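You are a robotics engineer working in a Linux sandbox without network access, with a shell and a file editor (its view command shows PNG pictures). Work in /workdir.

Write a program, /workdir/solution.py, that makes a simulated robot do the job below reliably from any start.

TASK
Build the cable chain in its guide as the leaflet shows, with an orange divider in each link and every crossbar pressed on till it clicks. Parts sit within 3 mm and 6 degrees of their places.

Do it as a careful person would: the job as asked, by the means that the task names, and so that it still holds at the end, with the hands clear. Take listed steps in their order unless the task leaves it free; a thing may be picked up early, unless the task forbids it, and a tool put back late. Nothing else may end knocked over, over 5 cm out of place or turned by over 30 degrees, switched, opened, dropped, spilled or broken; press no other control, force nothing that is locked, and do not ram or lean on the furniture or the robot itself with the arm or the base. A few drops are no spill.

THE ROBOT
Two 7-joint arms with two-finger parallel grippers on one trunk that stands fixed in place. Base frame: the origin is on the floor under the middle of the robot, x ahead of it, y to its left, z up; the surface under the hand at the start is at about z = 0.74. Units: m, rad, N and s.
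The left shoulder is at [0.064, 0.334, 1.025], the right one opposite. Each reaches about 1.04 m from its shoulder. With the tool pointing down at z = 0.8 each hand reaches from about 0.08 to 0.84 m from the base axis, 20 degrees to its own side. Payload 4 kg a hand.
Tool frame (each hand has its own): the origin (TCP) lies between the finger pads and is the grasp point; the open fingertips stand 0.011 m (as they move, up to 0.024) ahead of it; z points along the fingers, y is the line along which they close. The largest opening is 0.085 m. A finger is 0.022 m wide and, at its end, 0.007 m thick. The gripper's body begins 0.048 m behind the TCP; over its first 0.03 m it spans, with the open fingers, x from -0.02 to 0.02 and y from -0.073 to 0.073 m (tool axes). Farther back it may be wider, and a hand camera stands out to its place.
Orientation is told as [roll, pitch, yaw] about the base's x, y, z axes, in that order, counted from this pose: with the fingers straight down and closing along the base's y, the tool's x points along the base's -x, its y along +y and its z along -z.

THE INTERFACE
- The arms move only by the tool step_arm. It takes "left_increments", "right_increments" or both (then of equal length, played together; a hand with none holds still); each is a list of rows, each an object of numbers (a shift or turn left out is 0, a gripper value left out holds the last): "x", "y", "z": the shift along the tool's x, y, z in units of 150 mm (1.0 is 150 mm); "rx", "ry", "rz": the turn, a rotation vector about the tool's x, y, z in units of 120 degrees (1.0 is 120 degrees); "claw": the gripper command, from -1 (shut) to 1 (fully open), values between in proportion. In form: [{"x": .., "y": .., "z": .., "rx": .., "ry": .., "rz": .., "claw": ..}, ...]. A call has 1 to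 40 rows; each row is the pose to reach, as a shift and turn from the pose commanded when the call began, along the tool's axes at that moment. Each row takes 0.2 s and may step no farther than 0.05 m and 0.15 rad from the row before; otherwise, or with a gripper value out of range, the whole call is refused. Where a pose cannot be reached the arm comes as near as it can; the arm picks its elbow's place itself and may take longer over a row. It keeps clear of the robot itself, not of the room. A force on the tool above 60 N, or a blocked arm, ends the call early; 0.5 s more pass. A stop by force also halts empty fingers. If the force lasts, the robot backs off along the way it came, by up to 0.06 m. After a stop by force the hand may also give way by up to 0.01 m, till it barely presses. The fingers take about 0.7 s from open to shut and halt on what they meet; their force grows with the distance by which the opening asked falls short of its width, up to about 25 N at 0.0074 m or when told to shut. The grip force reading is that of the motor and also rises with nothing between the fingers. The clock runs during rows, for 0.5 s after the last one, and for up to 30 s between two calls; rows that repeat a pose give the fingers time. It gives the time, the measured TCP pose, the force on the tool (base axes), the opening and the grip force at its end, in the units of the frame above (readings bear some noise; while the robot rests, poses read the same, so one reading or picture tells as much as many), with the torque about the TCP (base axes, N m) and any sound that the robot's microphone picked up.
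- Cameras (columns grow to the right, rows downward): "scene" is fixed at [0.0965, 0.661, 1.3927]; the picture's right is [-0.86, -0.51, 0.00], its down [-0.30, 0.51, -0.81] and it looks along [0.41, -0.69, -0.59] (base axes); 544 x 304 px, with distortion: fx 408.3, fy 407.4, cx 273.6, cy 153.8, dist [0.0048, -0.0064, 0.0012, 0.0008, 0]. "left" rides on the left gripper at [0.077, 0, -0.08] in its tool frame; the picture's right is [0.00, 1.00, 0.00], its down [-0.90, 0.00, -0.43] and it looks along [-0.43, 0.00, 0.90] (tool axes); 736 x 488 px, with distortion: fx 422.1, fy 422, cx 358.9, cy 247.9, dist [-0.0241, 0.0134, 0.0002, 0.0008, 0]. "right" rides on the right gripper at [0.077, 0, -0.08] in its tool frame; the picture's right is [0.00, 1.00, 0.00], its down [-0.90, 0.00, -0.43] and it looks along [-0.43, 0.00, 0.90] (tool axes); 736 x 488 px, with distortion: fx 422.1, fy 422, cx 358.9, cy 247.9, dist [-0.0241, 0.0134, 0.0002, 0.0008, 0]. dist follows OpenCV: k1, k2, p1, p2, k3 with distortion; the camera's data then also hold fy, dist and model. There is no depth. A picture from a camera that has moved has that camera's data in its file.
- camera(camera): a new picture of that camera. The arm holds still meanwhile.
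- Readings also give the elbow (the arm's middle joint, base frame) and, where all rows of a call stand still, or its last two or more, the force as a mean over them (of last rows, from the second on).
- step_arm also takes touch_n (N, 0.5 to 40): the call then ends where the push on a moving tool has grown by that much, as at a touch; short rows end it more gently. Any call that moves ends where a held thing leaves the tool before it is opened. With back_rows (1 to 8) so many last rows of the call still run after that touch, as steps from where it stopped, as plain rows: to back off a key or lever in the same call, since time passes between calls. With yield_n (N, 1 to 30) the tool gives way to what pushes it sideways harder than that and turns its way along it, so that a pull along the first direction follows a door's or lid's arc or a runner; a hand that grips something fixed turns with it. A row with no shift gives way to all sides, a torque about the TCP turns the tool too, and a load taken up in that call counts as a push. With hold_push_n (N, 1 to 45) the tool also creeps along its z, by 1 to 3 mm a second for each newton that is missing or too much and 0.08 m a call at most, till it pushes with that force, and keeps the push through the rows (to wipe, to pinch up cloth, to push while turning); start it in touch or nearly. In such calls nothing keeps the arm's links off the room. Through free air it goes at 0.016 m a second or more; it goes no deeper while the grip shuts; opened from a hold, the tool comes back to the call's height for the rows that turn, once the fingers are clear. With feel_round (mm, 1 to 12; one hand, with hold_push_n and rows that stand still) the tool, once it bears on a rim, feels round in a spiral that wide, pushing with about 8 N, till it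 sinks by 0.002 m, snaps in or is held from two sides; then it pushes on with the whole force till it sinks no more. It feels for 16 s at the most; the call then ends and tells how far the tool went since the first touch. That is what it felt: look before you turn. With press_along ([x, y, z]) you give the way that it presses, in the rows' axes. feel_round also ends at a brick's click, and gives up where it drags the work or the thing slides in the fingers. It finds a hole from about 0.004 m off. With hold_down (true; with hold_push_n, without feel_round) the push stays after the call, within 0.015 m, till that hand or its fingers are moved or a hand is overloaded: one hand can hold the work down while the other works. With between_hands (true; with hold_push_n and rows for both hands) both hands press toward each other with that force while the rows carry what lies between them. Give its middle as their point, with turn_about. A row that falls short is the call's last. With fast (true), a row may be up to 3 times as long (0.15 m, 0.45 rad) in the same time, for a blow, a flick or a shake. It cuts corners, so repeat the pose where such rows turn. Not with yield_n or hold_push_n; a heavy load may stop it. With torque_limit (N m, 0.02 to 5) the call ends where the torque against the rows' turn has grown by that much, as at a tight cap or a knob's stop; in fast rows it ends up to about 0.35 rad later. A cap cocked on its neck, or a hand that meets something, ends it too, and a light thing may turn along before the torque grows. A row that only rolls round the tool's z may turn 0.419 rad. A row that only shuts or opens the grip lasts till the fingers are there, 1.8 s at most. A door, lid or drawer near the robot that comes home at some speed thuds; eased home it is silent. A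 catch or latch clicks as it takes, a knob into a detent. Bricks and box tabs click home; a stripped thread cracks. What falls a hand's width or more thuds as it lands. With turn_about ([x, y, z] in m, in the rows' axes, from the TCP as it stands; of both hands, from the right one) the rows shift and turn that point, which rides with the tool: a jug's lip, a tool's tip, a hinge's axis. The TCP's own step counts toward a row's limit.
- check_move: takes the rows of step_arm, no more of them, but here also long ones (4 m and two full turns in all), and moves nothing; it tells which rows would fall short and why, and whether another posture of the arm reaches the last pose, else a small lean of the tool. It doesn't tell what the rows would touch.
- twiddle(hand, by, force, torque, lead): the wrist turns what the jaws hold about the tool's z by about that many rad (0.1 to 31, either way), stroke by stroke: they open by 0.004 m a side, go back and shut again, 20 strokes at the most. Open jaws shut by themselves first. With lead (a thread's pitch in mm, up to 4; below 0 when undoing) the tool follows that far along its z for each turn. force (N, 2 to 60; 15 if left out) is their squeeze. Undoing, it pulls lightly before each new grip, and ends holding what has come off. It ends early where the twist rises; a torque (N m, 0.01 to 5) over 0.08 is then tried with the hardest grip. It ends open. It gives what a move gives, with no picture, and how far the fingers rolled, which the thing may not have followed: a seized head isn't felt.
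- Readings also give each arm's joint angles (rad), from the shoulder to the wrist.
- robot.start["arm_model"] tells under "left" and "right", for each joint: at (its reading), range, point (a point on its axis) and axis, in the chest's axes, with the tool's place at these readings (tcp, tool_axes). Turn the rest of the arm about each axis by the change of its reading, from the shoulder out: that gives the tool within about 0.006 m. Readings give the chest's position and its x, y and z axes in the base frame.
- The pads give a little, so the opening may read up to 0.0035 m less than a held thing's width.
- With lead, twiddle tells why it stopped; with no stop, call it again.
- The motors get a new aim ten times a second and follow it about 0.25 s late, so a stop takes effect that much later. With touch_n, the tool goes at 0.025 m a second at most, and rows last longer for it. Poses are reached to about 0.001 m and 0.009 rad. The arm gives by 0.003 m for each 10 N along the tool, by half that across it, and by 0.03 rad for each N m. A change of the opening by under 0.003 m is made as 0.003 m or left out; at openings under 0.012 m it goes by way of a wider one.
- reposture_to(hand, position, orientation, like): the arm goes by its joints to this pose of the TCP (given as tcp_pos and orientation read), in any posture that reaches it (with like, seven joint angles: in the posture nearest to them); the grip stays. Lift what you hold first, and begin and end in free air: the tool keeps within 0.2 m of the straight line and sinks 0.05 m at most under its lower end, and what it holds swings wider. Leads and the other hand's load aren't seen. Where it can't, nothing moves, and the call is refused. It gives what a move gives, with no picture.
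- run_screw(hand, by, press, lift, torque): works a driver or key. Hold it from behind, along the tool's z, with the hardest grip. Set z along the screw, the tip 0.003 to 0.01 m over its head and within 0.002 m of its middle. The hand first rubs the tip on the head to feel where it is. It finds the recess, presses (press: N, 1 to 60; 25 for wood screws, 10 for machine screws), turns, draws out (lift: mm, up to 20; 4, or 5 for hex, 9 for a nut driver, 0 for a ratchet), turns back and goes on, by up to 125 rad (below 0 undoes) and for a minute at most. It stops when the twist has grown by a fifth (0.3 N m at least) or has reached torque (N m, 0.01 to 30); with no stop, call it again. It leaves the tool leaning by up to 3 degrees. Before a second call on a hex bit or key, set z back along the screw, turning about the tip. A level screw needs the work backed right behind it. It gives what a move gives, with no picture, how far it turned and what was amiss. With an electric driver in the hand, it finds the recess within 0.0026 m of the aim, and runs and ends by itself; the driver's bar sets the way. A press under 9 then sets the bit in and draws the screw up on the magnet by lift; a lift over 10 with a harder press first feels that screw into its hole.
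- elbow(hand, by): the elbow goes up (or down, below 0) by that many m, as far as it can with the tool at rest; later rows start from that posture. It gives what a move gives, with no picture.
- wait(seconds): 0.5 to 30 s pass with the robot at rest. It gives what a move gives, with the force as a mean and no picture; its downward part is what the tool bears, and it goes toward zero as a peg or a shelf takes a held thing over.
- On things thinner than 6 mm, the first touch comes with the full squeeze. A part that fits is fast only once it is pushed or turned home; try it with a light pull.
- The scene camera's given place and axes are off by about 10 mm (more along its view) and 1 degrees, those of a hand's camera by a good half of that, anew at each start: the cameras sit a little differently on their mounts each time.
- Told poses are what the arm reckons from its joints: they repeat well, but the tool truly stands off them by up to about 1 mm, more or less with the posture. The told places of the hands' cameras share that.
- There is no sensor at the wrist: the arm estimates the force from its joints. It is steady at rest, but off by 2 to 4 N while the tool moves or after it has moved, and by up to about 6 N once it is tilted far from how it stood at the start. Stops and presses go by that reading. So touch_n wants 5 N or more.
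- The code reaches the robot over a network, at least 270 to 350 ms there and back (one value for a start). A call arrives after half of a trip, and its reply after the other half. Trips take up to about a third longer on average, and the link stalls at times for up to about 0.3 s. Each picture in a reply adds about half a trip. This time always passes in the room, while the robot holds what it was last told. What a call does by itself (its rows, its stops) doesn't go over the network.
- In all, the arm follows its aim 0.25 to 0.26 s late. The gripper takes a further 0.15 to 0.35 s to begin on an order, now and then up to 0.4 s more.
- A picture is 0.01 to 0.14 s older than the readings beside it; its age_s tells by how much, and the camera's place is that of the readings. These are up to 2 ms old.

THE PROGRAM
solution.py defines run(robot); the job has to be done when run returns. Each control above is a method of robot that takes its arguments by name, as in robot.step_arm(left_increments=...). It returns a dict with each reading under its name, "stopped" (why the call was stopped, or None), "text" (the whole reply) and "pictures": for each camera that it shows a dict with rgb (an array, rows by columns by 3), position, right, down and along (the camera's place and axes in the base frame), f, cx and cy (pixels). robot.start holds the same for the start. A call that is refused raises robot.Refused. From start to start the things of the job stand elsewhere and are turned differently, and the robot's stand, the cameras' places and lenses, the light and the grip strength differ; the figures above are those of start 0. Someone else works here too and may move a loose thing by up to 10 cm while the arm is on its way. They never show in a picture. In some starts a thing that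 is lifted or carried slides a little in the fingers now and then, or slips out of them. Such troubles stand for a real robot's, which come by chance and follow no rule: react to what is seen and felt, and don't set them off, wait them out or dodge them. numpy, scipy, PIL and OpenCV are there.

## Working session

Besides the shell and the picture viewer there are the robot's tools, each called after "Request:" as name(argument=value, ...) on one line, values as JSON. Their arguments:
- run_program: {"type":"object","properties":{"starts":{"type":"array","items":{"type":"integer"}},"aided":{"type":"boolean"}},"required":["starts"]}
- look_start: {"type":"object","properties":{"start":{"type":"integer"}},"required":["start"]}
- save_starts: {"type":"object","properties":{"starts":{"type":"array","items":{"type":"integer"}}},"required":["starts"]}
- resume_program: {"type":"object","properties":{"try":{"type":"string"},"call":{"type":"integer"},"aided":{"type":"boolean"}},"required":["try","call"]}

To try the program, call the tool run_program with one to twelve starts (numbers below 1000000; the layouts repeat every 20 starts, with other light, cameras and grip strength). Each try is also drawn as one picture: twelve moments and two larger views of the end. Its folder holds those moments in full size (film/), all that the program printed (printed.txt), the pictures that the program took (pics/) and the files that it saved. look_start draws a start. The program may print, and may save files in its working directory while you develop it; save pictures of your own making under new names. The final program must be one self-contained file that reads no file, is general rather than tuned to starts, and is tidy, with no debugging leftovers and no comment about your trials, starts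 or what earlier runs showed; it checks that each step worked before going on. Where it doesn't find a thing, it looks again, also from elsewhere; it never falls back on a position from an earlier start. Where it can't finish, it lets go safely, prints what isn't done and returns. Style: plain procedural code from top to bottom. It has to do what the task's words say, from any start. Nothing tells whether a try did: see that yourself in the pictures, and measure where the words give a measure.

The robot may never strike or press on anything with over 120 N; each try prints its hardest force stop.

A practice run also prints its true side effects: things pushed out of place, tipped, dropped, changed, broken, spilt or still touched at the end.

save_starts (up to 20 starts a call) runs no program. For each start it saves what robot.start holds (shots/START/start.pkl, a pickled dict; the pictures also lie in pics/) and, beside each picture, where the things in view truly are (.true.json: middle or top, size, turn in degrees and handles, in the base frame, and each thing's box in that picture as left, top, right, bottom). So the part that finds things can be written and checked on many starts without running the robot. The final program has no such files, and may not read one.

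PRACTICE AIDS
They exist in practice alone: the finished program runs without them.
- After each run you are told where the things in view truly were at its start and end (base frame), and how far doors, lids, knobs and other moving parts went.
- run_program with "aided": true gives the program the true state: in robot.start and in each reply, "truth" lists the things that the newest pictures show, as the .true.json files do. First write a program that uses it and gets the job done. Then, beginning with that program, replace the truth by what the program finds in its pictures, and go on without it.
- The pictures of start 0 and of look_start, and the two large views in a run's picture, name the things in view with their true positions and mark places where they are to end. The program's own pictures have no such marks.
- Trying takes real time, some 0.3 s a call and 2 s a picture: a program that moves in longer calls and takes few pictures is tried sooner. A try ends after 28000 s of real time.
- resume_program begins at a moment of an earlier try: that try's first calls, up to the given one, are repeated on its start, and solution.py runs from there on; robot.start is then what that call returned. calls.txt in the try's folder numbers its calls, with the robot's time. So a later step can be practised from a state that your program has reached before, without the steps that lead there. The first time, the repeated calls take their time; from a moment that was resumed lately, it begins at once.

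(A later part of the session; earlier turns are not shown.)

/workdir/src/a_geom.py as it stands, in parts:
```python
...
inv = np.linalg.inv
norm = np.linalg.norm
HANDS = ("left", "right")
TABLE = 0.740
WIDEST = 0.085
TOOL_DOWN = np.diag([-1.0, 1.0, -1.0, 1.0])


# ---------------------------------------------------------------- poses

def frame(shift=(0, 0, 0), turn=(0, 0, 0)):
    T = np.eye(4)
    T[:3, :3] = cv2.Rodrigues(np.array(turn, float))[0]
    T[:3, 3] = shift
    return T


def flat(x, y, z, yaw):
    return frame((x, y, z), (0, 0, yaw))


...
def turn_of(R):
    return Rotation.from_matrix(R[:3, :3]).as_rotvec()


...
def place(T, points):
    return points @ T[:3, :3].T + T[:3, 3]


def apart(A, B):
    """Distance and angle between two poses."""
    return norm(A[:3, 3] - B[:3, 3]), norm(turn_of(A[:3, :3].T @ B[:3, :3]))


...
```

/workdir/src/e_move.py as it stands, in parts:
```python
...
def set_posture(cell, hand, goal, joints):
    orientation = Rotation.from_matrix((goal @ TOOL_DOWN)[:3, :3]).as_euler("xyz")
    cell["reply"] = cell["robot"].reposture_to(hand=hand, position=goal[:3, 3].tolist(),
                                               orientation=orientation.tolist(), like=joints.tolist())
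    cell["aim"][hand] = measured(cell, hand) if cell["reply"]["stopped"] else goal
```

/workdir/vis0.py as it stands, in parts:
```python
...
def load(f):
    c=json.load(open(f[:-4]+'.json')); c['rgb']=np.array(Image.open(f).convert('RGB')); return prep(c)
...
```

View /workdir/v/a.png

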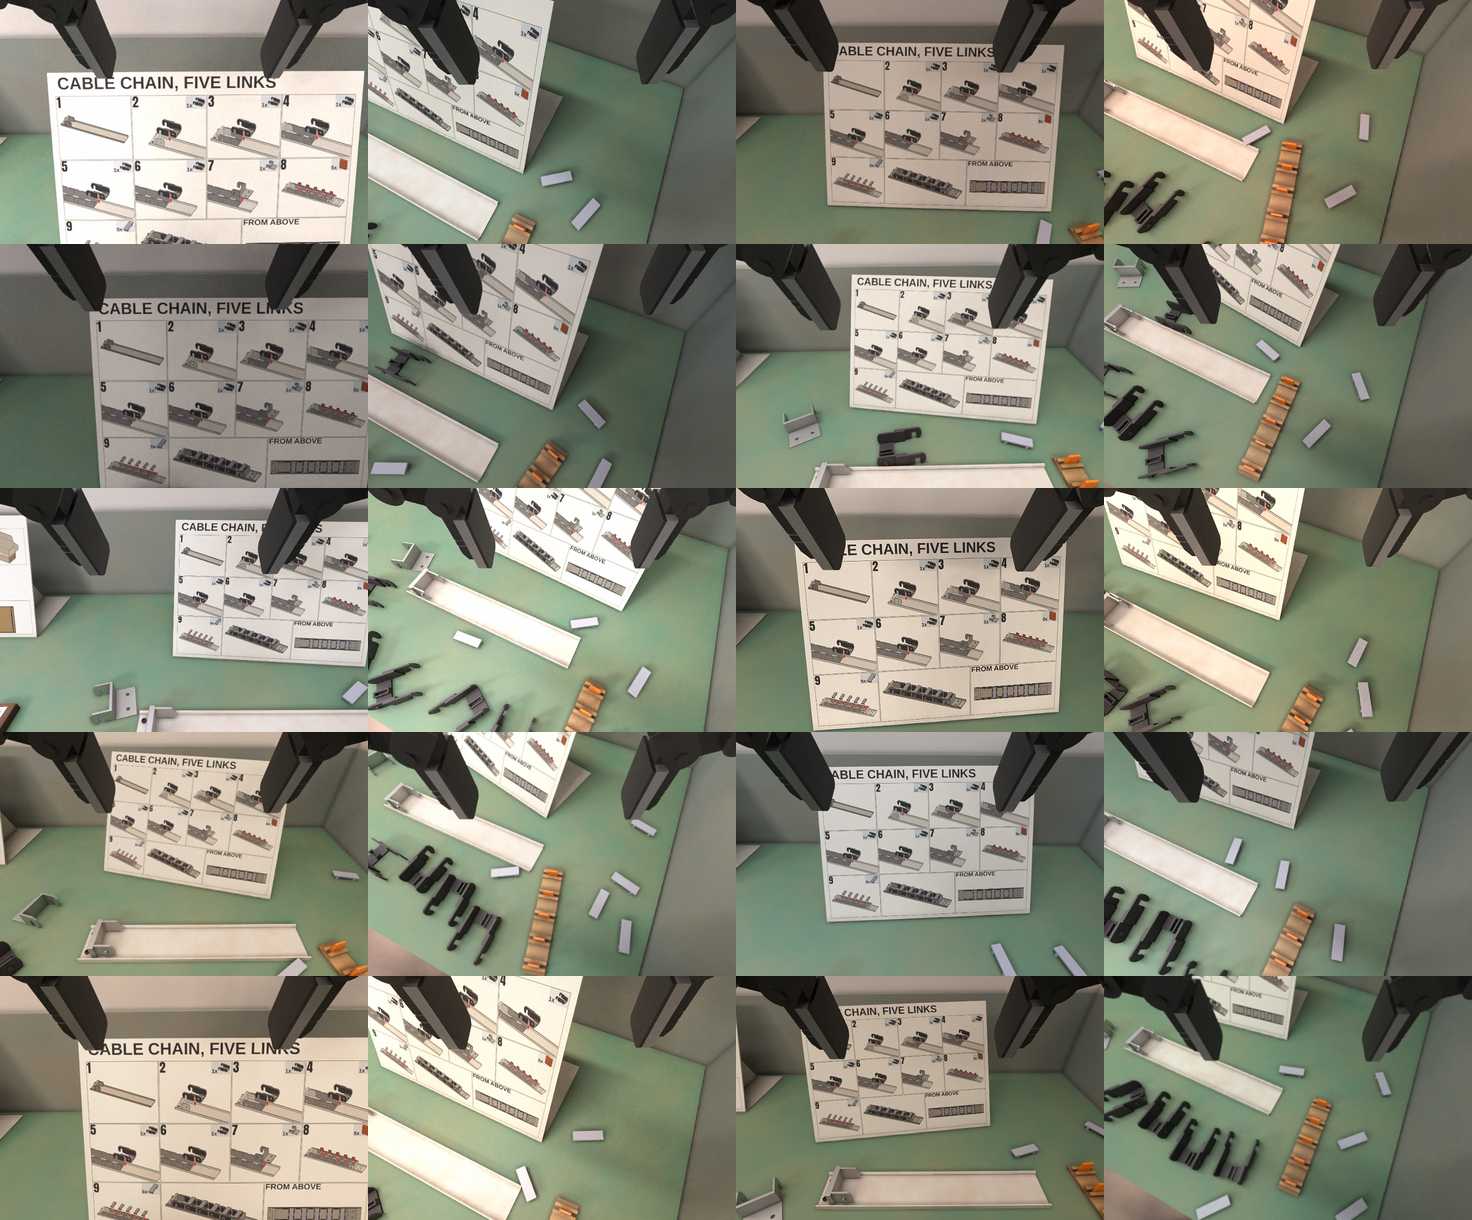

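```bash
cd /workdir; cat > src/b_shape.py <<'EOF'


# ---------------------------------------------------------------- shapes

def box(x0, x1, y0, y1, z0, z1):
    return [(x, y, z) for x in (x0, x1) for y in (y0, y1) for z in (z0, z1)]


def plate(profile, y0, y1):
    return [(x, y, z) for x, z in profile for y in (y0, y1)]


def rail(profile, x0, x1):
    return [(x, y, z) for y, z in profile for x in (x0, x1)]


def pairs(*solids):
    return [s for solid in solids for s in (solid, [(x, -y, z) for x, y, z in solid])]


def hook_plates(slot, back):
    """Both side plates with a slot open downward at x = slot, reaching back to x = back."""
    a, b = slot - 4.2, slot + 4.2
    nose = [(a, 5), (a - 3.2, 0), (a - 6, 0), (a - 10.5, 7), (a - 11.8, 17), (a - 10.5, 27),
            (a - 5.1, 33.4), (a, 33.4)]
    body = [(b, 5), (b + 3, 0), (back, 0), (back, 33.4), (b, 33.4)]
    return pairs(plate(nose, 26, 29), box(a, b, 26, 29, 21, 33.4), plate(body, 26, 29))


def pin_plates(pin, back, z):
    """Both inner plates with their pins at x = pin, standing at height z."""
    side = [(back, 0), (pin + 10.3, 0), (pin + 14, 5), (pin + 16, 17), (pin + 14, 29),
            (pin + 10.3, 34), (back, 34)]
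    stud = [(pin + 3.5 * np.cos(a), 17 + 3.5 * np.sin(a)) for a in np.arange(16) * np.pi / 8]
    solids = pairs(plate(side, 22.5, 25.5), plate(stud, 25.5, 28.5))
    return [[(x, y, h + z) for x, y, h in solid] for solid in solids]


def faces_of(solids):
    return [np.unique(ConvexHull(np.array(s) / 1000).equations.round(7), axis=0) for s in solids]


def make_shape(solids, step=0.002):
    """Faces, points along the sharp edges and points over the surface of a union of convex solids."""
    faces, points, ways, skin = faces_of(solids), [], [], []
    for solid in solids:
        corners = np.array(solid) / 1000
        hull = ConvexHull(corners)
        for i, triangle in enumerate(hull.simplices):
            for k, other in enumerate(hull.neighbors[i]):
                if other > i and hull.equations[i, :3] @ hull.equations[other, :3] < 0.9:
                    a, b = corners[np.delete(triangle, k)]
                    count = int(norm(b - a) / step)
                    points += [a + (b - a) * (n + 0.5) / count for n in range(count)]
                    ways += [(b - a) / norm(b - a)] * count
            a, b, c = corners[triangle]
            count = int(max(norm(b - a), norm(c - a)) / step) + 1
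            u, v = np.mgrid[:count + 1, :count + 1].reshape(2, -1, 1) / count
            skin.append((a + u * (b - a) + v * (c - a))[(u + v).ravel() < 1.001])
    points, ways, skin = np.array(points), np.array(ways), np.vstack(skin)
    across = np.cross(ways, [0.31, 0.57, 0.76])
    across /= norm(across, axis=1)[:, None]
    angles = (np.arange(36) * np.pi / 18 + 0.01)[:, None, None]
    ring = points + 1e-4 * (np.cos(angles) * across + np.sin(angles) * np.cross(ways, across))
    filled = np.any([(ring @ F[:, :3].T + F[:, 3]).max(-1) < 1e-6 for F in faces], axis=0).mean(0)
    once = np.sort(np.unique((points / 3e-4).round(), axis=0, return_index=True)[1])
    sharp = once[(filled[once] < 0.44) | ((filled[once] > 0.6) & (filled[once] < 0.9))]
    skin = skin[np.unique((skin / (1.5 * step)).round(), axis=0, return_index=True)[1]]
    corners = np.vstack(solids) / 1000
    return {"faces": faces, "points": points[sharp], "ways": ways[sharp], "skin": skin, "step": step,
            "low": corners.min(0), "high": corners.max(0), "radius": norm(corners, axis=1).max()}


SHAPES = {
    "link": make_shape(
        pin_plates(28, -10.2, 0) + hook_plates(-28, -10.2)
        + pairs(box(-10.2, 9.9, 25.5, 29, 0, 34),
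                rail([(2.4, 3.8), (5.3, 3.8), (5.3, 12), (3.45, 12), (2.4, 10)], 14.4, 41.5))
        + [box(14.4, 41.5, -22.5, 22.5, 0, 3.8), box(14.4, 16.9, -2.4, 2.4, 3.8, 12),
           box(39, 41.5, -2.4, 2.4, 3.8, 12)]),
    "end bracket": make_shape(
        hook_plates(-22, -4) + [box(-4, 1, -29, 29, 0, 34), box(1, 38, -29, 29, 0, 3)]),
    "divider": make_shape([box(-10, 10, -2, 2, 0, 29)], 0.001),
    "crossbar": make_shape(
        [box(-9, 9, -29, 29, 10, 14)]
        + pairs(rail([(17.7, 0), (20, 0), (22.2, 4), (22.2, 10), (17.7, 10)], -8, 8)), 0.0015),
    "guide": make_shape(
        pin_plates(0, -18.5, 4) + pairs(rail([(30, 4), (34, 4), (34, 11), (32, 11), (30, 7.5)], -50, 360))
        + [box(-28, -18.5, -29, 29, 4, 38), box(-50, 360, -34, 34, 0, 4)]),
    "rack": make_shape(
        [box(-20, 20, -100, 100, 0, 8)]
        + [box(-20, 20, 42 * k + y, 42 * k + y + 5.7, 8, 16) for k in range(-2, 3) for y in (-8.5, 2.8)]),
    "leaflet": make_shape([rail([(0, 0), (0.9, 0), (123.9, 265), (123, 265)], -210, 210),
                           box(-210, 210, 1, 193, 0, 1)], 0.006),
}


def thing(kind, pose):
    return {"kind": kind, "shape": SHAPES[kind], "pose": pose}


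def tip_ahead(opening):
    """How far the fingertips stand ahead of the TCP."""
    return np.sqrt(0.057 ** 2 - (opening / 2 - 0.0058) ** 2) - 0.0333 + 0.0002


def gripper_boxes(opening):
    """Boxes round the gripper in the tool frame, pads first, as rows of x0 x1 y0 y1 z0 z1."""
    w, tip = 500 * opening, 1000 * tip_ahead(opening)
    finger = [(-11, 11, w, w + 6.5, tip - 37.5, tip), (-7.5, 7.5, w + 6.5, w + 12, tip - 37.5, tip - 6),
              (-15, 15, w - 8, w + 31, -50, tip - 37.5)]
    sides = [b for x0, x1, y0, y1, z0, z1 in finger
             for b in ((x0, x1, y0, y1, z0, z1), (x0, x1, -y1, -y0, z0, z1))]
    body = [(-20, 20, -74, 74, -95, -45), (-56, 99, -45, 45, -125, -80), (-45, 84, -46, 46, -185, -125)]
    return np.array(sides + body) / 1000
EOF
cat > src/c_see.py <<'EOF'


# ---------------------------------------------------------------- pictures

def make_view(picture, hand, opening):
    """A picture with its camera, its colours relative to the table's and its edge field."""
    told = np.eye(4)
    axes = np.array([picture["right"], picture["down"], picture["along"]]).T
    told[:3, :3] = Rotation.from_matrix(axes).as_matrix()
    told[:3, 3] = picture["position"]
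    view = {key: picture[key] for key in ("f", "fy", "cx", "cy", "dist")}
    view.update(hand=hand, told=told, camera=told, tool=told @ inv(MOUNT))
    view["fingers"] = faces_of([box(*b) for b in 1000 * gripper_boxes(opening)[:6]])
    rgb = cv2.GaussianBlur(np.asarray(picture["rgb"], np.float32), (0, 0), 0.6)
    few = rgb[::4, ::4].reshape(-1, 3)
    green = (few[:, 1] + 20) / (few[:, 0] + few[:, 2] + 40)
    view["colour"] = rgb / np.maximum(np.median(few[green > np.percentile(green, 80)], axis=0), 5)
    view["image"] = np.sqrt(view["colour"] + 0.05).astype(np.float32)
    view["edges"] = edge_field(view["image"])
    return view


def edge_field(image):
    """Per pixel, the edge's strength (0 to 1) times cos and sin of twice its normal's angle."""
    gx = cv2.Sobel(image, cv2.CV_32F, 1, 0, scale=1 / 8)
    gy = cv2.Sobel(image, cv2.CV_32F, 0, 1, scale=1 / 8)
    xx, yy, xy = (gx * gx).sum(-1), (gy * gy).sum(-1), (gx * gy).sum(-1)
    return np.dstack([xx - yy, 2 * xy]) / (xx + yy + EDGE ** 2)[..., None]


def to_pixels(view, Q):
    z = np.maximum(Q[..., 2], 1e-3)
    x, y = Q[..., 0] / z, Q[..., 1] / z
    k1, k2, p1, p2, k3 = view["dist"]
    r = np.minimum(x * x + y * y, 2)
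    gain = 1 + r * (k1 + r * (k2 + r * k3))
    return np.stack([view["f"] * (x * gain + 2 * p1 * x * y + p2 * (r + 2 * x * x)) + view["cx"],
                     view["fy"] * (y * gain + p1 * (r + 2 * y * y) + 2 * p2 * x * y) + view["cy"]], -1)


def in_picture(view, uv, rim=5):
    return ((uv > rim) & (uv < np.array(view["image"].shape[1::-1]) - 1 - rim)).all(-1)


def sample(image, uv, how=cv2.INTER_LINEAR):
    return cv2.remap(image, uv.astype(np.float32), None, how, borderMode=cv2.BORDER_REPLICATE)


def hidden(faces, eye, points, grow=-3e-5):
    """Which points lie behind one of the solids as seen from the eye."""
    out = np.zeros(len(points), bool)
    for F in faces:
        rate = (points - eye) @ F[:, :3].T
        share = (grow - F[:, :3] @ eye - F[:, 3]) / np.where(np.abs(rate) < 1e-12, 1e-12, rate)
        out |= np.where(rate < 0, share, 0).max(1) < np.where(rate >= 0, share, 1).min(1).clip(None, 1)
    return out


def in_sight(view, item, points, others):
    """Indices of the item's points that the picture shows."""
    eye, world = view["camera"][:3, 3], place(item["pose"], points)
    shown = np.flatnonzero(in_picture(view, to_pixels(view, place(inv(view["camera"]), world))))
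    screens = [(item["shape"]["faces"], item["pose"], -3e-5)]
    if item["kind"] != "pads":
        screens.append((view["fingers"], view["tool"], 5e-4))
    screens += [(o["shape"]["faces"], o["pose"], -3e-5) for o in others if o is not item
                and apart(o["pose"], item["pose"])[0] < o["shape"]["radius"] + item["shape"]["radius"] + 0.04]
    for faces, pose, grow in screens:
        if len(shown):
            back = inv(pose)
            shown = shown[~hidden(faces, place(back, eye), place(back, world[shown]), grow)]
    return shown


def outline(view, item, others):
    """Points and directions of the item's edges in the picture, a few pixels apart."""
    shape, local = item["shape"], inv(view["camera"]) @ item["pose"]
    stride = max(1, int(3.5 * norm(local[:3, 3]) / view["f"] / shape["step"] + 0.5))
    points, ways = shape["points"][::stride], shape["ways"][::stride]
    rays = points - inv(local)[:3, 3]
    sideways = np.abs((rays * ways).sum(1)) < 0.96 * norm(rays, axis=1)
    points, ways = points[sideways], ways[sideways]
    shown = in_sight(view, item, points, others)
    return points[shown], ways[shown]


def project(view, poses, points, ways):
    """Pixels and unit normals of edge points, for one pose or a stack of them."""
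    local = inv(view["camera"]) @ poses
    turned = np.swapaxes(local[..., :3, :3], -1, -2)
    Q = points @ turned + local[..., None, :3, 3]
    uv = to_pixels(view, Q)
    along = to_pixels(view, Q + 1e-3 * ways @ turned) - uv
    return uv, along[..., ::-1] * [1, -1] / (norm(along, axis=-1, keepdims=True) + 1e-9)


def edge_scores(views, item, poses, others=(), blur=0.7):
    """For each pose, how well the pictures' edges bear the item out, and how many points tell."""
    total, count = np.zeros(len(poses)), 0
    for view in views:
        points, ways = outline(view, item, others)
        if len(points) >= 8:
            uv, n = project(view, poses, points, ways)
            field = sample(cv2.GaussianBlur(view["edges"], (0, 0), blur), uv)
            agree = field[..., 0] * (n[..., 0] ** 2 - n[..., 1] ** 2) + field[..., 1] * 2 * n[..., 0] * n[..., 1]
            total += (agree * in_picture(view, uv, 0)).sum(1)
            count += len(points)
    return total / max(count, 1), count


def nearest_edges(view, uv, normals, reach):
    """Offsets along the normals to the likeliest edge within reach (pixels), and weights for them."""
    steps = np.arange(-reach - 1, reach + 1.01, 0.25)
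    line = uv[:, None] + steps[:, None] * normals[:, None]
    along = (normals[:, ::-1] * [1, -1])[:, None]
    profile = sum(sample(view["image"], line + k * along, cv2.INTER_CUBIC) for k in (-1.5, 0, 1.5)) / 3
    slope, steps = norm(profile[:, 4:] - profile[:, :-4], axis=-1), steps[3:-3]
    before, peak, after = slope[:, :-2], slope[:, 1:-1], slope[:, 2:]
    merit = ((peak >= before) & (peak > after)) * np.sqrt(peak) * np.exp(-0.5 * (steps / (0.6 * reach)) ** 2)
    best = np.arange(len(uv)), merit.argmax(1)
    bend = np.minimum(before[best] - 2 * peak[best] + after[best], -1e-9)
    offsets = steps[best[1]] + 0.125 * np.clip((before[best] - after[best]) / bend, -1, 1)
    return offsets, np.clip(peak[best] / EDGE - 0.4, 0, 1) * (merit[best] > 0)


def edge_rows(view, item, seen, reach):
    """Weighted misfits of an outline, with their slopes by the item's pose and by the camera's."""
    points, ways = seen
    uv, normals = project(view, item["pose"], points, ways)
    offsets, weights = nearest_edges(view, uv, normals, reach)
    weights = np.sqrt(weights / (1 + (offsets / (0.3 * reach)) ** 2))[:, None]
    local = inv(view["camera"]) @ item["pose"]
    Q = place(local, points)
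    a = np.c_[normals, -(normals * Q[:, :2]).sum(1) / Q[:, 2]] * view["f"] / Q[:, 2:]
    b = a @ local[:3, :3]
    return (offsets * weights[:, 0], np.c_[b, np.cross(points, b)] * weights,
            -np.c_[a, np.cross(Q, a)] * weights)


def fit(views, item, slack, others=(), reaches=(4, 3, 2, 2)):
    """Moves the item on to its edges; slack is the doubt in its pose, along and about its own axes."""
    first, prior = item["pose"], np.diag(1 / np.array(slack) ** 2)
    seen = [(view, outline(view, item, others)) for view in views]
    for reach in np.repeat(reaches, 2):
        off = inv(first) @ item["pose"]
        H, g = prior.copy(), -prior @ np.r_[off[:3, 3], turn_of(off)]
        for view, edges in seen:
            if len(edges[0]) >= 8:
                misfit, slopes, _ = edge_rows(view, item, edges, reach)
                H += slopes.T @ slopes
                g += slopes.T @ misfit
        change = np.linalg.solve(H, g)
        item["pose"] = item["pose"] @ frame(change[:3], change[3:])
EOF
cat > src/a2_const.py <<'EOF'
EOF
python3 - <<'EOF'
s=open('/workdir/src/a_geom.py').read()
s=s.replace('''TOOL_DOWN = np.diag([-1.0, 1.0, -1.0, 1.0])
''','''TOOL_DOWN = np.diag([-1.0, 1.0, -1.0, 1.0])
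MOUNT = np.array([[0, -0.903, -0.4296, 0.077], [1, 0, 0, 0], [0, -0.4296, 0.903, -0.0804], [0, 0, 0, 1]])
EDGE = 0.03
''')
open('/workdir/src/a_geom.py','w').write(s)
EOF
rm src/a2_const.py
cat > lib.py <<'EOF'
import glob,pickle,time,json,sys
exec(''.join(open(f).read() for f in sorted(glob.glob('/workdir/src/[a-y]*.py'))))
from PIL import Image
np.set_printoptions(precision=3,suppress=True,linewidth=200)
STARTS=[1,17,20,22,23,25,27,30,34,35,36,39]
def survey_data(s):
    return pickle.load(open(glob.glob(f'/workdir/runs/00[89]_start{s}/survey.pkl')[0],'rb'))
def survey_views(s): return [make_view(v['pic'],v['hand'],v['opening']) for v in survey_data(s)]
def truth_of(s):
    T={}
    L=[t for c in ('scene','left','right') for t in json.load(open(f'/workdir/shots/{s%20}/pics/000_{c}.true.json'))['things']]
    try: L+=[t for v in survey_data(s) for t in v['truth']]
    except Exception: pass
    N={'chain link':'link','end bracket':'end bracket','crossbar':'crossbar','divider rest':'rack','divider':'divider','chain leaflet':'leaflet'}
    for t in L:
        if t['name'] in N: T[(N[t['name']],tuple(np.round(t['centre'][:2],2)))]=t
    out=[]
    for k,t in T.items():
        P=flat(t['centre'][0],t['centre'][1],0.748 if k[0]=='divider' else 0.74,np.radians(t['yaw']))
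        if k[0]=='leaflet': P=P@frame((0,-0.0965,0))
        if not any(o['kind']==k[0] and apart(o['pose'],P)[0]<0.005 for o in out): out.append(thing(k[0],P))
    return out
def draw(view,items,crop=None,sc=1,others=None,col=(255,255,0),size=None):
    im=(255*np.clip(view['colour']*[0.35,0.5,0.38],0,1)**0.8).astype(np.uint8)
    pts=[project(view,it['pose'],*outline(view,it,items if others is None else others))[0] for it in items]
    if crop is None: crop=(0,0,im.shape[1],im.shape[0])
    if isinstance(crop,int):
        A=np.vstack(pts); crop=(max(0,int(A[:,0].min())-crop),max(0,int(A[:,1].min())-crop),int(A[:,0].max())+crop,int(A[:,1].max())+crop)
    im=im[crop[1]:crop[3],crop[0]:crop[2]]
    if size: sc=size/max(im.shape[:2])
    im=cv2.resize(im,None,fx=sc,fy=sc,interpolation=cv2.INTER_CUBIC)
    for uv in pts:
        for u,v in (uv-crop[:2]+0.5)*sc-0.5: cv2.circle(im,(int(round(u*16)),int(round(v*16))),12,col,-1,cv2.LINE_AA,4)
    return im[::-1,::-1]
def sheet(ims,cols,out='/workdir/v/a.png'):
    w=max(i.shape[1] for i in ims);h=max(i.shape[0] for i in ims)
    W=np.zeros((h*((len(ims)+cols-1)//cols),w*cols,3),np.uint8)
    for k,i in enumerate(ims): W[(k//cols)*h:(k//cols)*h+i.shape[0],(k%cols)*w:(k%cols)*w+i.shape[1]]=i if i.ndim==3 else i[...,None]
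    Image.fromarray(W).save(out)
EOF
cat > t2.py <<'EOF'
import time;t0=time.time()
from lib import *
print(time.time()-t0,{k:(len(s['points']),len(s['skin'])) for k,s in SHAPES.items()})
for s in (20,23):
  D=survey_data(s);V=survey_views(s)
  for d,v in list(zip(D,V))[::3]:
    e=inv(d['tool'])@v['tool']; print((e[:3,3]*1000).round(2),(turn_of(e)*1000).round(1))
ims=[]
for s in (20,23):
  V=survey_views(s);T=truth_of(s)
  ims+=[draw(V[k],T,sc=0.7) for k in (4,8)]+[cv2.resize((255*norm(V[3]['edges'],axis=-1)).astype(np.uint8)[::-1,::-1],None,fx=.7,fy=.7,interpolation=cv2.INTER_AREA)]
sheet(ims,3)
EOF
python3 t2.py
```

```text
1.261662244796753 {'link': (927, 1614), 'end bracket': (574, 1520), 'divider': (212, 666), 'crossbar': (372, 724), 'guide': (2658, 8598), 'rack': (1436, 3100), 'leaflet': (740, 3010)}
[ 0.17  0.57 -0.52] [0.1 0.5 0.9]
[-0.09  0.33 -0.74] [-1.  -0.8 -1.7]
[-0.64 -0.66 -0.2 ] [ 1.6  2.  -2.3]
[-0.62 -0.12 -0.52] [ 0.7 -0.2  1.1]
[-0.21 -0.3  -0.41] [-0.  -0.1  0.1]
[-0.1  -0.18 -0.02] [-2.2 -0.2 -1.8]
[-0.62  0.42 -0.3 ] [ 1.5  1.4 -0.6]
[-0.1   0.25  0.01] [ 0.6  0.2 -0. ]
```

View /workdir/v/a.png

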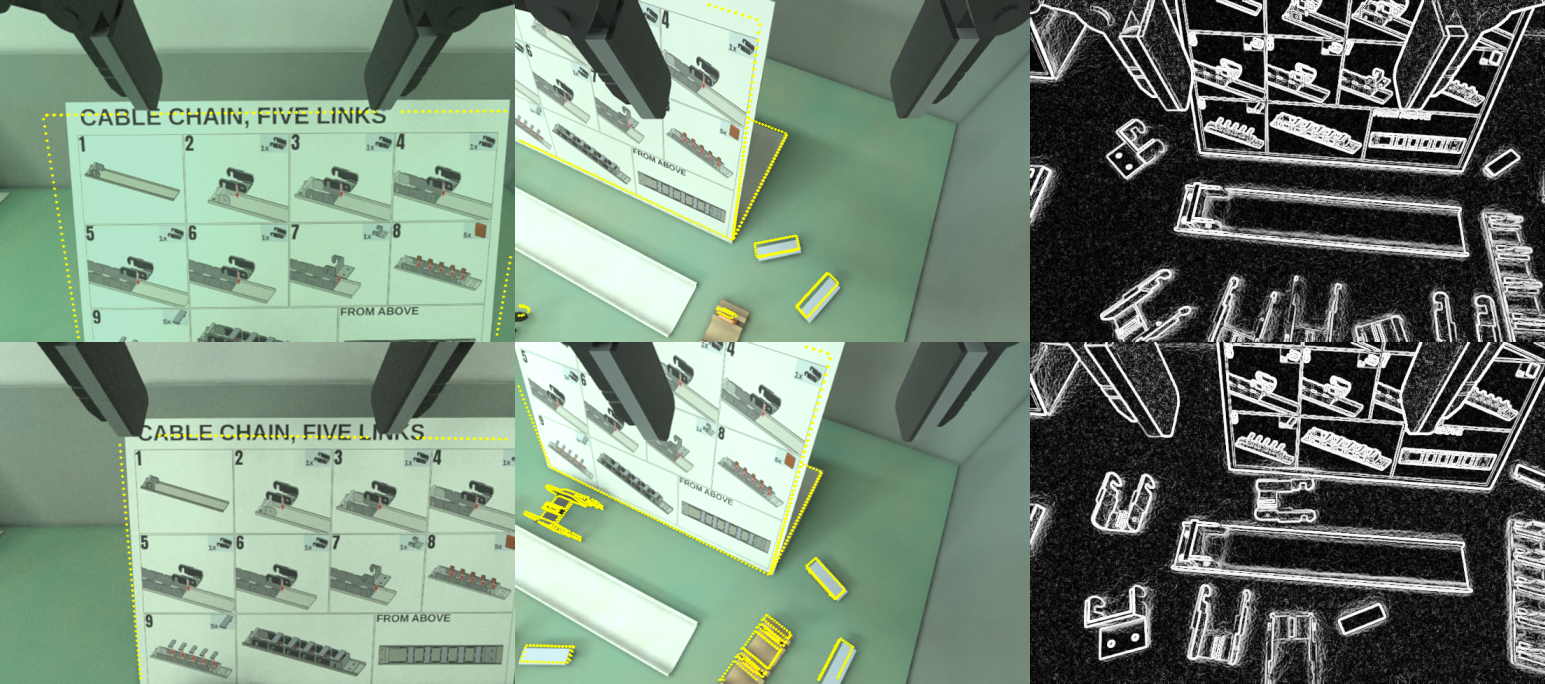

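```bash
cd /workdir; cat >> src/c_see.py <<'EOF'


def calibrate(views, items):
    """How each camera truly sits on its mount, from the finger pads and from things seen from many sides."""
    mounts = {hand: np.eye(4) for hand in HANDS}
    slack = np.r_[[0.005, 0.005, 0.005, 0.01, 0.01, 0.01] * 2, ON_TABLE * len(items)]
    for reach in (8, 6, 4, 3, 2):
        seen = [[outline(view, item, items) for item in items] for view in views]
        for _ in range(2):
            H, g = np.diag(1 / slack ** 2), np.zeros(len(slack))
            for k, item in enumerate(items):
                g[14 + 6 * k:17 + 6 * k] = np.r_[TABLE - item["pose"][2, 3], -item["pose"][2, 1],
                                                 item["pose"][2, 0]] / np.array(ON_TABLE[2:5]) ** 2
            for view, outlines in zip(views, seen):
                own = 6 * HANDS.index(view["hand"]) + np.arange(6)
                pads = thing("pads", view["tool"])
                misfit, _, slopes = edge_rows(view, pads, outline(view, pads, ()), 3 * reach)
                H[np.ix_(own, own)] += PAD_WEIGHT * slopes.T @ slopes
                g[own] += PAD_WEIGHT * slopes.T @ misfit
                for k, (item, edges) in enumerate(zip(items, outlines)):
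                    if len(edges[0]) >= 8:
                        misfit, by_item, by_camera = edge_rows(view, item, edges, reach)
                        slopes, places = np.c_[by_camera, by_item], np.r_[own, 12 + 6 * k + np.arange(6)]
                        H[np.ix_(places, places)] += slopes.T @ slopes
                        g[places] += slopes.T @ misfit
            change = [frame(c[:3], c[3:]) for c in np.linalg.solve(H, g).reshape(-1, 6)]
            mounts = {hand: mounts[hand] @ c for hand, c in zip(HANDS, change)}
            for item, c in zip(items, change[2:]):
                item["pose"] = item["pose"] @ c
            for view in views:
                view["camera"] = view["told"] @ mounts[view["hand"]]
    return mounts


# ---------------------------------------------------------------- finding things

def edge_layers(views, area, heights, cell):
    """The pictures laid on level planes over the area: mean edge field for each height."""
    x, y = np.meshgrid(np.arange(area[0], area[1], cell / 2), np.arange(area[2], area[3], cell / 2))
    size = (x.shape[1] // 2, x.shape[0] // 2)
    x, y = x[:2 * size[1], :2 * size[0]], y[:2 * size[1], :2 * size[0]]
    layers = {}
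    for z in heights:
        total, count = 0, 0
        for view in views:
            coarse = np.dstack([x, y, np.full_like(x, TABLE + z)]).astype(np.float32)
            coarse = cv2.resize(coarse, size, interpolation=cv2.INTER_AREA)
            uv = to_pixels(view, place(inv(view["camera"]).astype(np.float32), coarse))
            shown = in_picture(view, uv) & (sample(view["clear"], uv) > 0.99)
            laid = sample(view["image"], cv2.resize(uv, x.shape[::-1]))
            total = total + cv2.resize(edge_field(laid), size, interpolation=cv2.INTER_AREA) * shown[..., None]
            count = count + shown
        layers[z] = (total / (count + 0.3)[..., None]).astype(np.float32)
    return layers
EOF
python3 - <<'EOF'
s=open('/workdir/src/c_see.py').read()
s=s.replace('''    view["edges"] = edge_field(view["image"])
''','''    view["edges"] = edge_field(view["image"])
    view["clear"] = np.ones(rgb.shape[:2], np.float32)
    for b in gripper_boxes(opening)[:6]:
        corners = to_pixels(view, place(inv(MOUNT), np.array(box(*b))))
        cv2.fillConvexPoly(view["clear"], cv2.convexHull(corners.astype(np.int32)), 0)
    view["clear"] = cv2.erode(view["clear"], np.ones((21, 21)))
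''')
open('/workdir/src/c_see.py','w').write(s)
s=open('/workdir/src/a_geom.py').read()
s=s.replace("EDGE = 0.03\n","EDGE = 0.03\nPAD_WEIGHT = 0.0\nON_TABLE = [0.01, 0.01, 1e-4, 2e-4, 2e-4, 0.1]\n")
open('/workdir/src/a_geom.py','w').write(s)
s=open('/workdir/src/b_shape.py').read()
s=s.replace('''    "leaflet":''','''    "pads": make_shape(pairs(box(-11, 11, 42.5, 49, -27, 10.5)), 0.001),
    "leaflet":''')
open('/workdir/src/b_shape.py','w').write(s)
EOF
cat > t2.py <<'EOF'
from lib import *
import lib
ims=[];M={}
for s in STARTS:
  V=survey_views(s);T=truth_of(s)
  I=[t for t in T if t['kind'] in('link','end bracket','crossbar','rack')]; P0=[t['pose'] for t in I]
  t0=time.time(); m=calibrate(V,I); M[s]=m
  E=np.array([(t['pose']-p)[:3,3]*1000 for t,p in zip(I,P0)])
  print(s,round(time.time()-t0,1),*[np.r_[m[h][:3,3],turn_of(m[h])].round(4)*1000 for h in HANDS],E.mean(0).round(1),E.std(0).round(1))
  if s in(20,23):
    L=[t for t in T if t['kind']=='leaflet'][0]
    for d in range(150,200,6):
        L['shape']=make_shape([rail([(0,0),(0.9,0),(d+.9,265),(d,265)],-210,210)],0.006); P=L['pose']
        fit(V,L,ON_TABLE,reaches=(8,6,4,3)); print(d,edge_scores(V,L,L['pose'][None])[0].round(2),end=' '); L['pose']=P
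    print()
  if s in(20,23,27,34):
    for k in (3,7): ims.append(draw(V[k],[thing('pads',V[k]['tool'])],crop=(60,280,260,488),sc=1.9))
pickle.dump(M,open('mounts.pkl','wb'))
sheet(ims,4)
EOF
python3 t2.py
```

```text
1 2.6 [-0.   6.1 -0.6 -0.3 -7.6  8. ] [-2.6  6.5 -0.4 15.4 -6.6  7.2] [-0.4 -0.7  0. ] [1.  0.8 0.1]
17 2.7 [-2.6  5.7  1.4  7.1  0.   0.2] [ 15.5  -1.7  -9.2  -6.3 -22.6 -12.3] [0.2 0.3 0. ] [0.8 0.8 0.1]
20 2.2 [ 0.1 -1.4 -5.9 -6.5  0.4  0.2] [ 1.6  4.   2.6 -2.1 -2.7  4.4] [ 0.2 -0.5  0. ] [0.5 0.7 0.1]
150 [0.81] 156 [0.65] 162 [0.58] 168 [0.51] 174 [0.49] 180 [0.47] 186 [0.45] 192 [0.44] 198 [0.44] 
22 2.9 [ -4.7  -2.6   2.8 -10.6  -2.7   5.5] [ 0.3 -3.1  1.7  1.7 -5.5 12.8] [-1.3  0.2  0. ] [0.8 0.4 0.1]
23 2.7 [  5.4  -1.9   1.9   6.1 -12.8  -2.4] [ 2.3 -2.8  4.3 -9.4  2.5 -3. ] [-0.6  0.2  0. ] [0.4 0.5 0. ]
150 [0.66] 156 [0.65] 162 [0.59] 168 [0.53] 174 [0.5] 180 [0.48] 186 [0.47] 192 [0.47] 198 [0.45] 
25 2.9 [-4.9  3.7 -3.  -1.6 -3.   9.2] [  3.8   2.2   0.7   1.2 -10.8 -11. ] [ 0.1 -0.3  0. ] [0.5 0.3 0.1]
27 2.5 [-4.3  5.3 -2.8 -1.4 14.   4.5] [ 14.6   1.2  -9.6  -3.1 -22.6  -7.5] [ 0.   0.1 -0. ] [1.  0.7 0.1]
30 2.2 [ 2.8  2.4  3.9 -4.7 -5.6 -5.7] [ 0.1 -1.8 -7.6 -8.  -3.7 -3.8] [-0.3  1.1  0. ] [0.3 0.4 0. ]
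34 2.9 [  1.1   1.8  -4.8   9.4 -10.4   3.8] [-3.3  4.3 -7.4 -1.2 -1.8 -1.4] [-0.1 -0.1 -0. ] [0.3 0.4 0. ]
35 2.4 [-5.4  1.1  6.  -1.1  1.8 -8.7] [-1.7 -0.6 15.2  2.2  5.1  7.4] [-0.   0.5  0. ] [0.3 0.2 0.2]
36 2.0 [-2.5  0.4  8.2 -2.3 10.5 -0.5] [-4.1 -1.   6.6  1.8  9.4  5.6] [ 1.  -0.5  0. ] [1.9 0.8 0.1]
39 2.8 [-2.1  1.9 -5.   2.2  6.9  5. ] [ -0.5   3.  -10.4  -1.9   5.5  -7.2] [-0.1  0.4 -0. ] [0.2 0.3 0. ]
```

View /workdir/v/a.png

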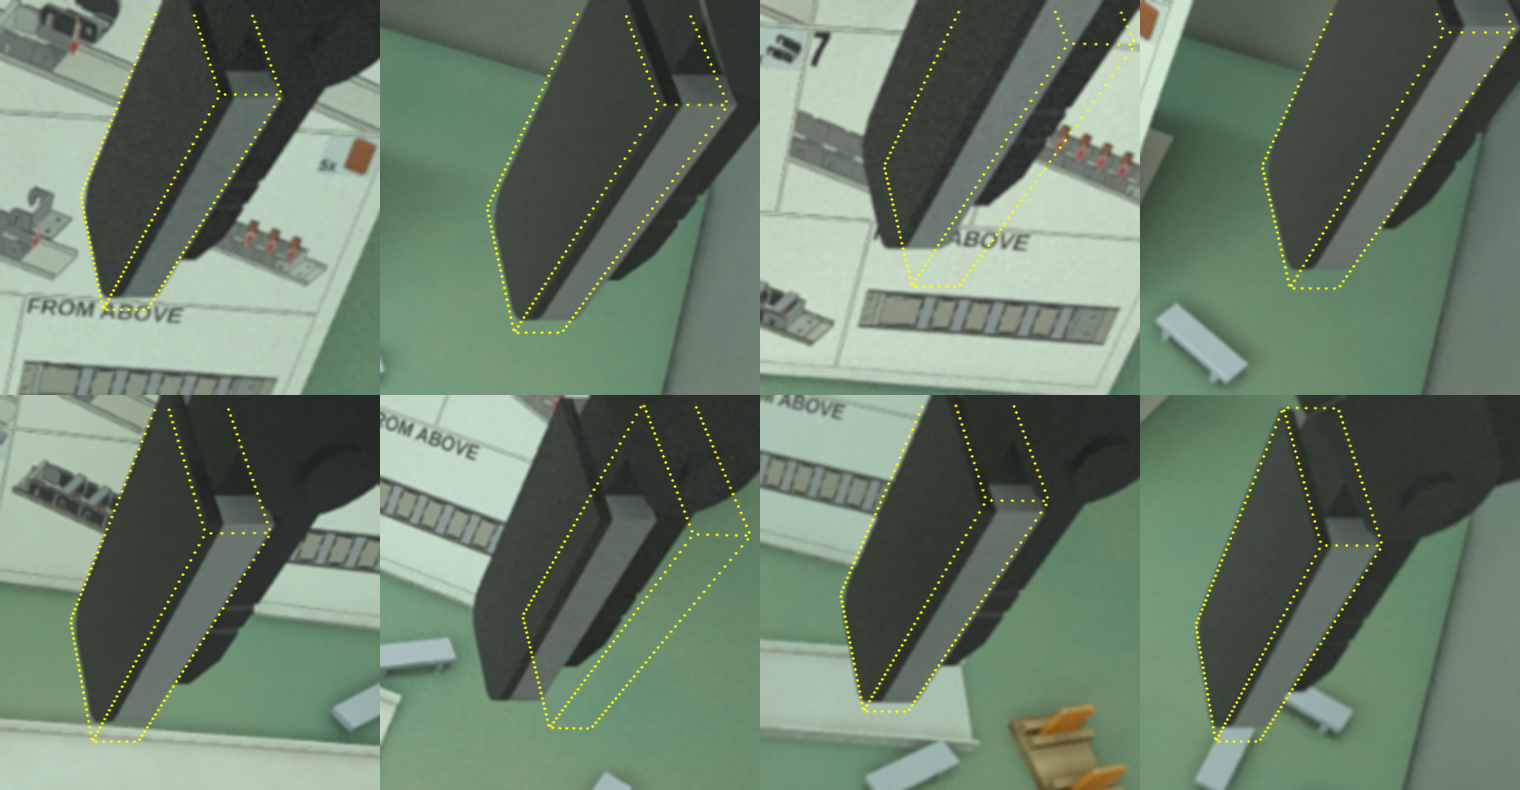

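```bash
cd /workdir; python3 - <<'EOF'
s=open('/workdir/src/b_shape.py').read()
s=s.replace('''    "pads": make_shape(pairs(box(-11, 11, 42.5, 49, -27, 10.5)), 0.001),
''','''    "pads": line_shape(pairs(*PAD_LINES)),
''')
s=s.replace('''SHAPES = {''','''def line_shape(lines, step=0.001):
    """A shape that is known only by some edges, none of them hidden."""
    points, ways = [], []
    for a, b in np.array(lines) / 1000:
        count = int(norm(b - a) / step)
        points += [a + (b - a) * (n + 0.5) / count for n in range(count)]
        ways += [(b - a) / norm(b - a)] * count
    return {"faces": [], "points": np.array(points), "ways": np.array(ways), "step": step}


PAD_LINES = [[(-11, 42.6, -22), (-11, 42.6, 5)], [(-7, 42.6, 10.5), (7, 42.6, 10.5)],
             [(11, 43.8, -24), (11, 43.8, 6)], [(11, 49.6, -24), (11, 49.6, 6)],
             [(11, 44.5, 8.8), (11, 48.6, 8.8)], [(11, 44.6, -27.8), (11, 48.7, -27.8)]]
SHAPES = {''')
s=s.replace("(123.9, 265), (123, 265)","(148.9, 265), (148, 265)")
open('/workdir/src/b_shape.py','w').write(s)
s=open('/workdir/src/c_see.py').read()
s=s.replace('''def calibrate(views, items):
    """How each camera truly sits on its mount, from the finger pads and from things seen from many sides."""
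    mounts = {hand: np.eye(4) for hand in HANDS}
''','''def offsets(*spans):
    """Small poses on a grid; each span is (axis 0 to 5, half width, step)."""
    axes = [np.arange(-round(half / step), round(half / step) + 1) * step for _, half, step in spans]
    values = np.zeros((int(np.prod([len(a) for a in axes])), 6))
    values[:, [span[0] for span in spans]] = np.stack(np.meshgrid(*axes), -1).reshape(len(values), -1)
    poses = np.tile(np.eye(4), (len(values), 1, 1))
    poses[:, :3, :3] = Rotation.from_rotvec(values[:, 3:]).as_matrix()
    poses[:, :3, 3] = values[:, :3]
    return poses


def rough_mount(views):
    """The camera's shift on its mount that puts the open finger pads where the pictures have them."""
    shifts = offsets((0, 0.014, 0.001), (1, 0.014, 0.001), (2, 0.02, 0.002))
    score = sum(edge_scores([view], thing("pads", view["tool"]), view["told"] @ inv(shifts) @ inv(MOUNT),
                            blur=3)[0] for view in views[:3])
    return shifts[score.argmax()]


def calibrate(views, items, mounts):
    """How each camera truly sits on its mount, from the finger pads and from things seen from many sides."""
''')
s=s.replace('''    for reach in (8, 6, 4, 3, 2):
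        seen = [[outline''','''    for reach in (4, 3, 2, 2):
        for view in views:
            view["camera"] = view["told"] @ mounts[view["hand"]]
        seen = [[outline''')
s=s.replace("3 * reach)","2 * reach)")
s=s.replace('''            for k, item in enumerate(items):
                g[14''','''            g[:12] = -np.ravel([np.r_[mounts[h][:3, 3], turn_of(mounts[h])] for h in HANDS]) / slack[:12] ** 2
            for k, item in enumerate(items):
                g[14''')
open('/workdir/src/c_see.py','w').write(s)
EOF
cat > t2.py <<'EOF'
from lib import *
import lib
M={};VV={};rows=[]
v6=lambda m:np.r_[m[:3,3],turn_of(m)].round(4)*1000
for s in STARTS:
  V=survey_views(s);T=truth_of(s);VV[s]=V
  I=[t for t in T if t['kind'] in('link','end bracket','crossbar','rack')]; P0=[t['pose'] for t in I]
  t0=time.time(); m={h:rough_mount([v for v in V if v['hand']==h]) for h in HANDS}
  lib.PAD_WEIGHT=0.3; m=calibrate(V,[],m); m1=m
  lib.PAD_WEIGHT=0.02; m=calibrate(V,I,m); m=calibrate(V,I,m)
  lib.PAD_WEIGHT=0.0; m=calibrate(V,I,m);  M[s]=m
  E=np.array([(t['pose']-p)[:3,3]*1000 for t,p in zip(I,P0)])
  print(s,round(time.time()-t0,1),*[v6(m[h]) for h in HANDS],'| pads-only diff',*[v6(inv(m[h])@m1[h]) for h in HANDS],E.mean(0).round(1)[:2],E.std(0).round(1)[:2])
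pickle.dump(M,open('mounts.pkl','wb'))
EOF
python3 t2.py
```

```text
1 8.0 [ 0.5  6.4  0.2  0.6 -8.6  7.3] [-5.3  1.8  3.3 24.8 -7.9  6.2] | pads-only diff [-0.2  1.3 -0.5 12.2  0.8 -1. ] [ 0.2 -1.1  0.8  1.7 -0.2 -5. ] [-0.   0.5] [1.3 0.9]
17 8.7 [-5.   5.   8.4  0.8 -9.4 -6.5] [  6.    2.2 -13.9  -0.9  -1.8  -3.4] | pads-only diff [-0.4  0.1  0.2 -3.6  1.9  1.6] [ 0.2 -1.6  1.5 -9.7 -3.5  2.9] [0.1 0.1] [0.5 0.3]
20 8.2 [ 0.1 -1.3 -5.9 -6.2  0.3  0.2] [ 1.6  4.   2.6 -2.  -2.8  4.4] | pads-only diff [-0.1 -0.4  0.5 -6.6  0.5  1.8] [-0.9 -0.2  1.5 -6.3  5.4 -3.4] [ 0.2 -0.5] [0.5 0.7]
22 9.1 [-5.9 -0.3  0.4  8.8 -2.3 -2.4] [ 2.7 -6.1 -1.   0.4 -6.8  5.7] | pads-only diff [ 1.6 -0.6  1.   2.2 -2.9 -1.1] [-2.8  4.8  1.1 17.6  3.3  4. ] [-1.1  0.3] [0.9 1.5]
23 8.4 [-1.1 -4.7  4.6 -0.8  5.4  1.2] [ 0.5 -3.3  2.7  1.4  8.7 -1.7] | pads-only diff [-1.5  0.4  1.5 -4.   6.3  5.2] [ 1.5  2.3  1.5  8.7 -4.7 -2.2] [-0.2  0.5] [1.2 2. ]
25 9.5 [-4.8  4.7 -4.7  3.8 -4.1  7.8] [ 1.5  0.  -2.3  5.7 -6.2 -7.9] | pads-only diff [ 0.1  1.1  0.7 13.1 -1.7  2.1] [ 1.9  4.5  2.3 14.7 -1.6 -3.7] [0.4 0.3] [1.2 1.7]
27 9.5 [-3.8  5.2 -2.8 -1.5 12.7  5.2] [  4.6  -2.4 -17.5  -7.1   1.1  -4.2] | pads-only diff [ 0.6 -1.4  0.7 -7.9 -5.8  3.8] [-0.7  2.3  2.8 14.   1.4  2. ] [-0.4 -0.2] [0.8 0.7]
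30 8.4 [  3.9   6.7  10.1  -3.6  -7.8 -15. ] [-0.5 -1.1 -7.7 -5.5 -2.2 -4.4] | pads-only diff [ -2.8  -3.7  -0.  -14.3  12.1   4.8] [ 0.2  1.3 -1.  14.4  0.1 -1.4] [-0.1  0.4] [0.5 0.6]
34 10.3 [  2.    2.1  -5.5  10.1 -12.5   3.8] [-3.2  4.6 -7.6 -0.3 -2.  -1.9] | pads-only diff [-1.4 -0.8  0.  -9.8  6.  -3.6] [-0.4  1.3 -0.3 13.5  0.5  0.7] [-0.  -0.2] [0.3 0.4]
35 8.8 [-5.4  1.7  5.3 -0.1  1.5 -8.6] [ 0.2  2.  17.4  5.5 -2.3  5. ] | pads-only diff [-0.9  1.4 -0.6  8.5  2.2  3.6] [  1.1  -2.   -0.2 -11.4  -6.5   3.8] [-0.2  0.2] [0.5 0.7]
36 7.7 [-2.7 -0.4  4.7  7.7 10.1 -2.1] [-1.9 -0.7  6.4 -0.2  0.1  9.2] | pads-only diff [ 1.6  2.   1.4  8.  -3.7  6. ] [ 0.2 -0.6 -0.6 -3.2 -5.4  4.8] [ 0.4 -0.5] [1.5 1.5]
39 9.6 [-3.5  3.1 -7.3  6.6 10.7  9.4] [ -0.5   3.  -10.9  -2.2   5.6  -7.2] | pads-only diff [ 1.4  1.4  1.2 15.2 -5.2 -3.2] [-0.  -0.3  0.7  1.7 -2.   3.7] [0.1 0.7] [0.4 0.6]
```

```bash
cd /workdir; cat > t3.py <<'EOF'
from lib import *
M=pickle.load(open('mounts.pkl','rb'))
def ortho(v,T,o,a,b,ra,rb,sc=10,grid=5):
    s=np.arange(ra[0]*sc,ra[1]*sc+1)/sc; t=np.arange(rb[1]*sc,rb[0]*sc-1,-1)/sc
    P=(np.array(o)+s[None,:,None]*np.array(a)+t[:,None,None]*np.array(b))/1000
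    im=sample((255*np.clip(v['colour']*0.7,0,1)**0.7).astype(np.uint8),to_pixels(v,place(inv(v['camera'])@T,P)),cv2.INTER_CUBIC)
    for x in range(int(np.ceil(ra[0]/grid))*grid,ra[1]+1,grid):
        for y in range(int(np.ceil(rb[0]/grid))*grid,rb[1]+1,grid):
            cv2.drawMarker(im,(int((x-ra[0])*sc),int((rb[1]-y)*sc)),(255,0,0) if y==0 or x==40 else (0,255,255),cv2.MARKER_CROSS,5,1)
    return im
ims=[]
for s,k in ((20,2),(20,9),(34,2),(34,9),(39,9)):
    v=survey_views(s)[k]; v['camera']=v['told']@M[s][v['hand']]
    for sg in (1,-1): ims.append(ortho(v,v['tool'],(11,0,0),(0,sg,0),(0,0,1),(39,54),(-33,14)))
sheet(ims,10)
EOF
python3 t3.py
```

```text
(no output)
```

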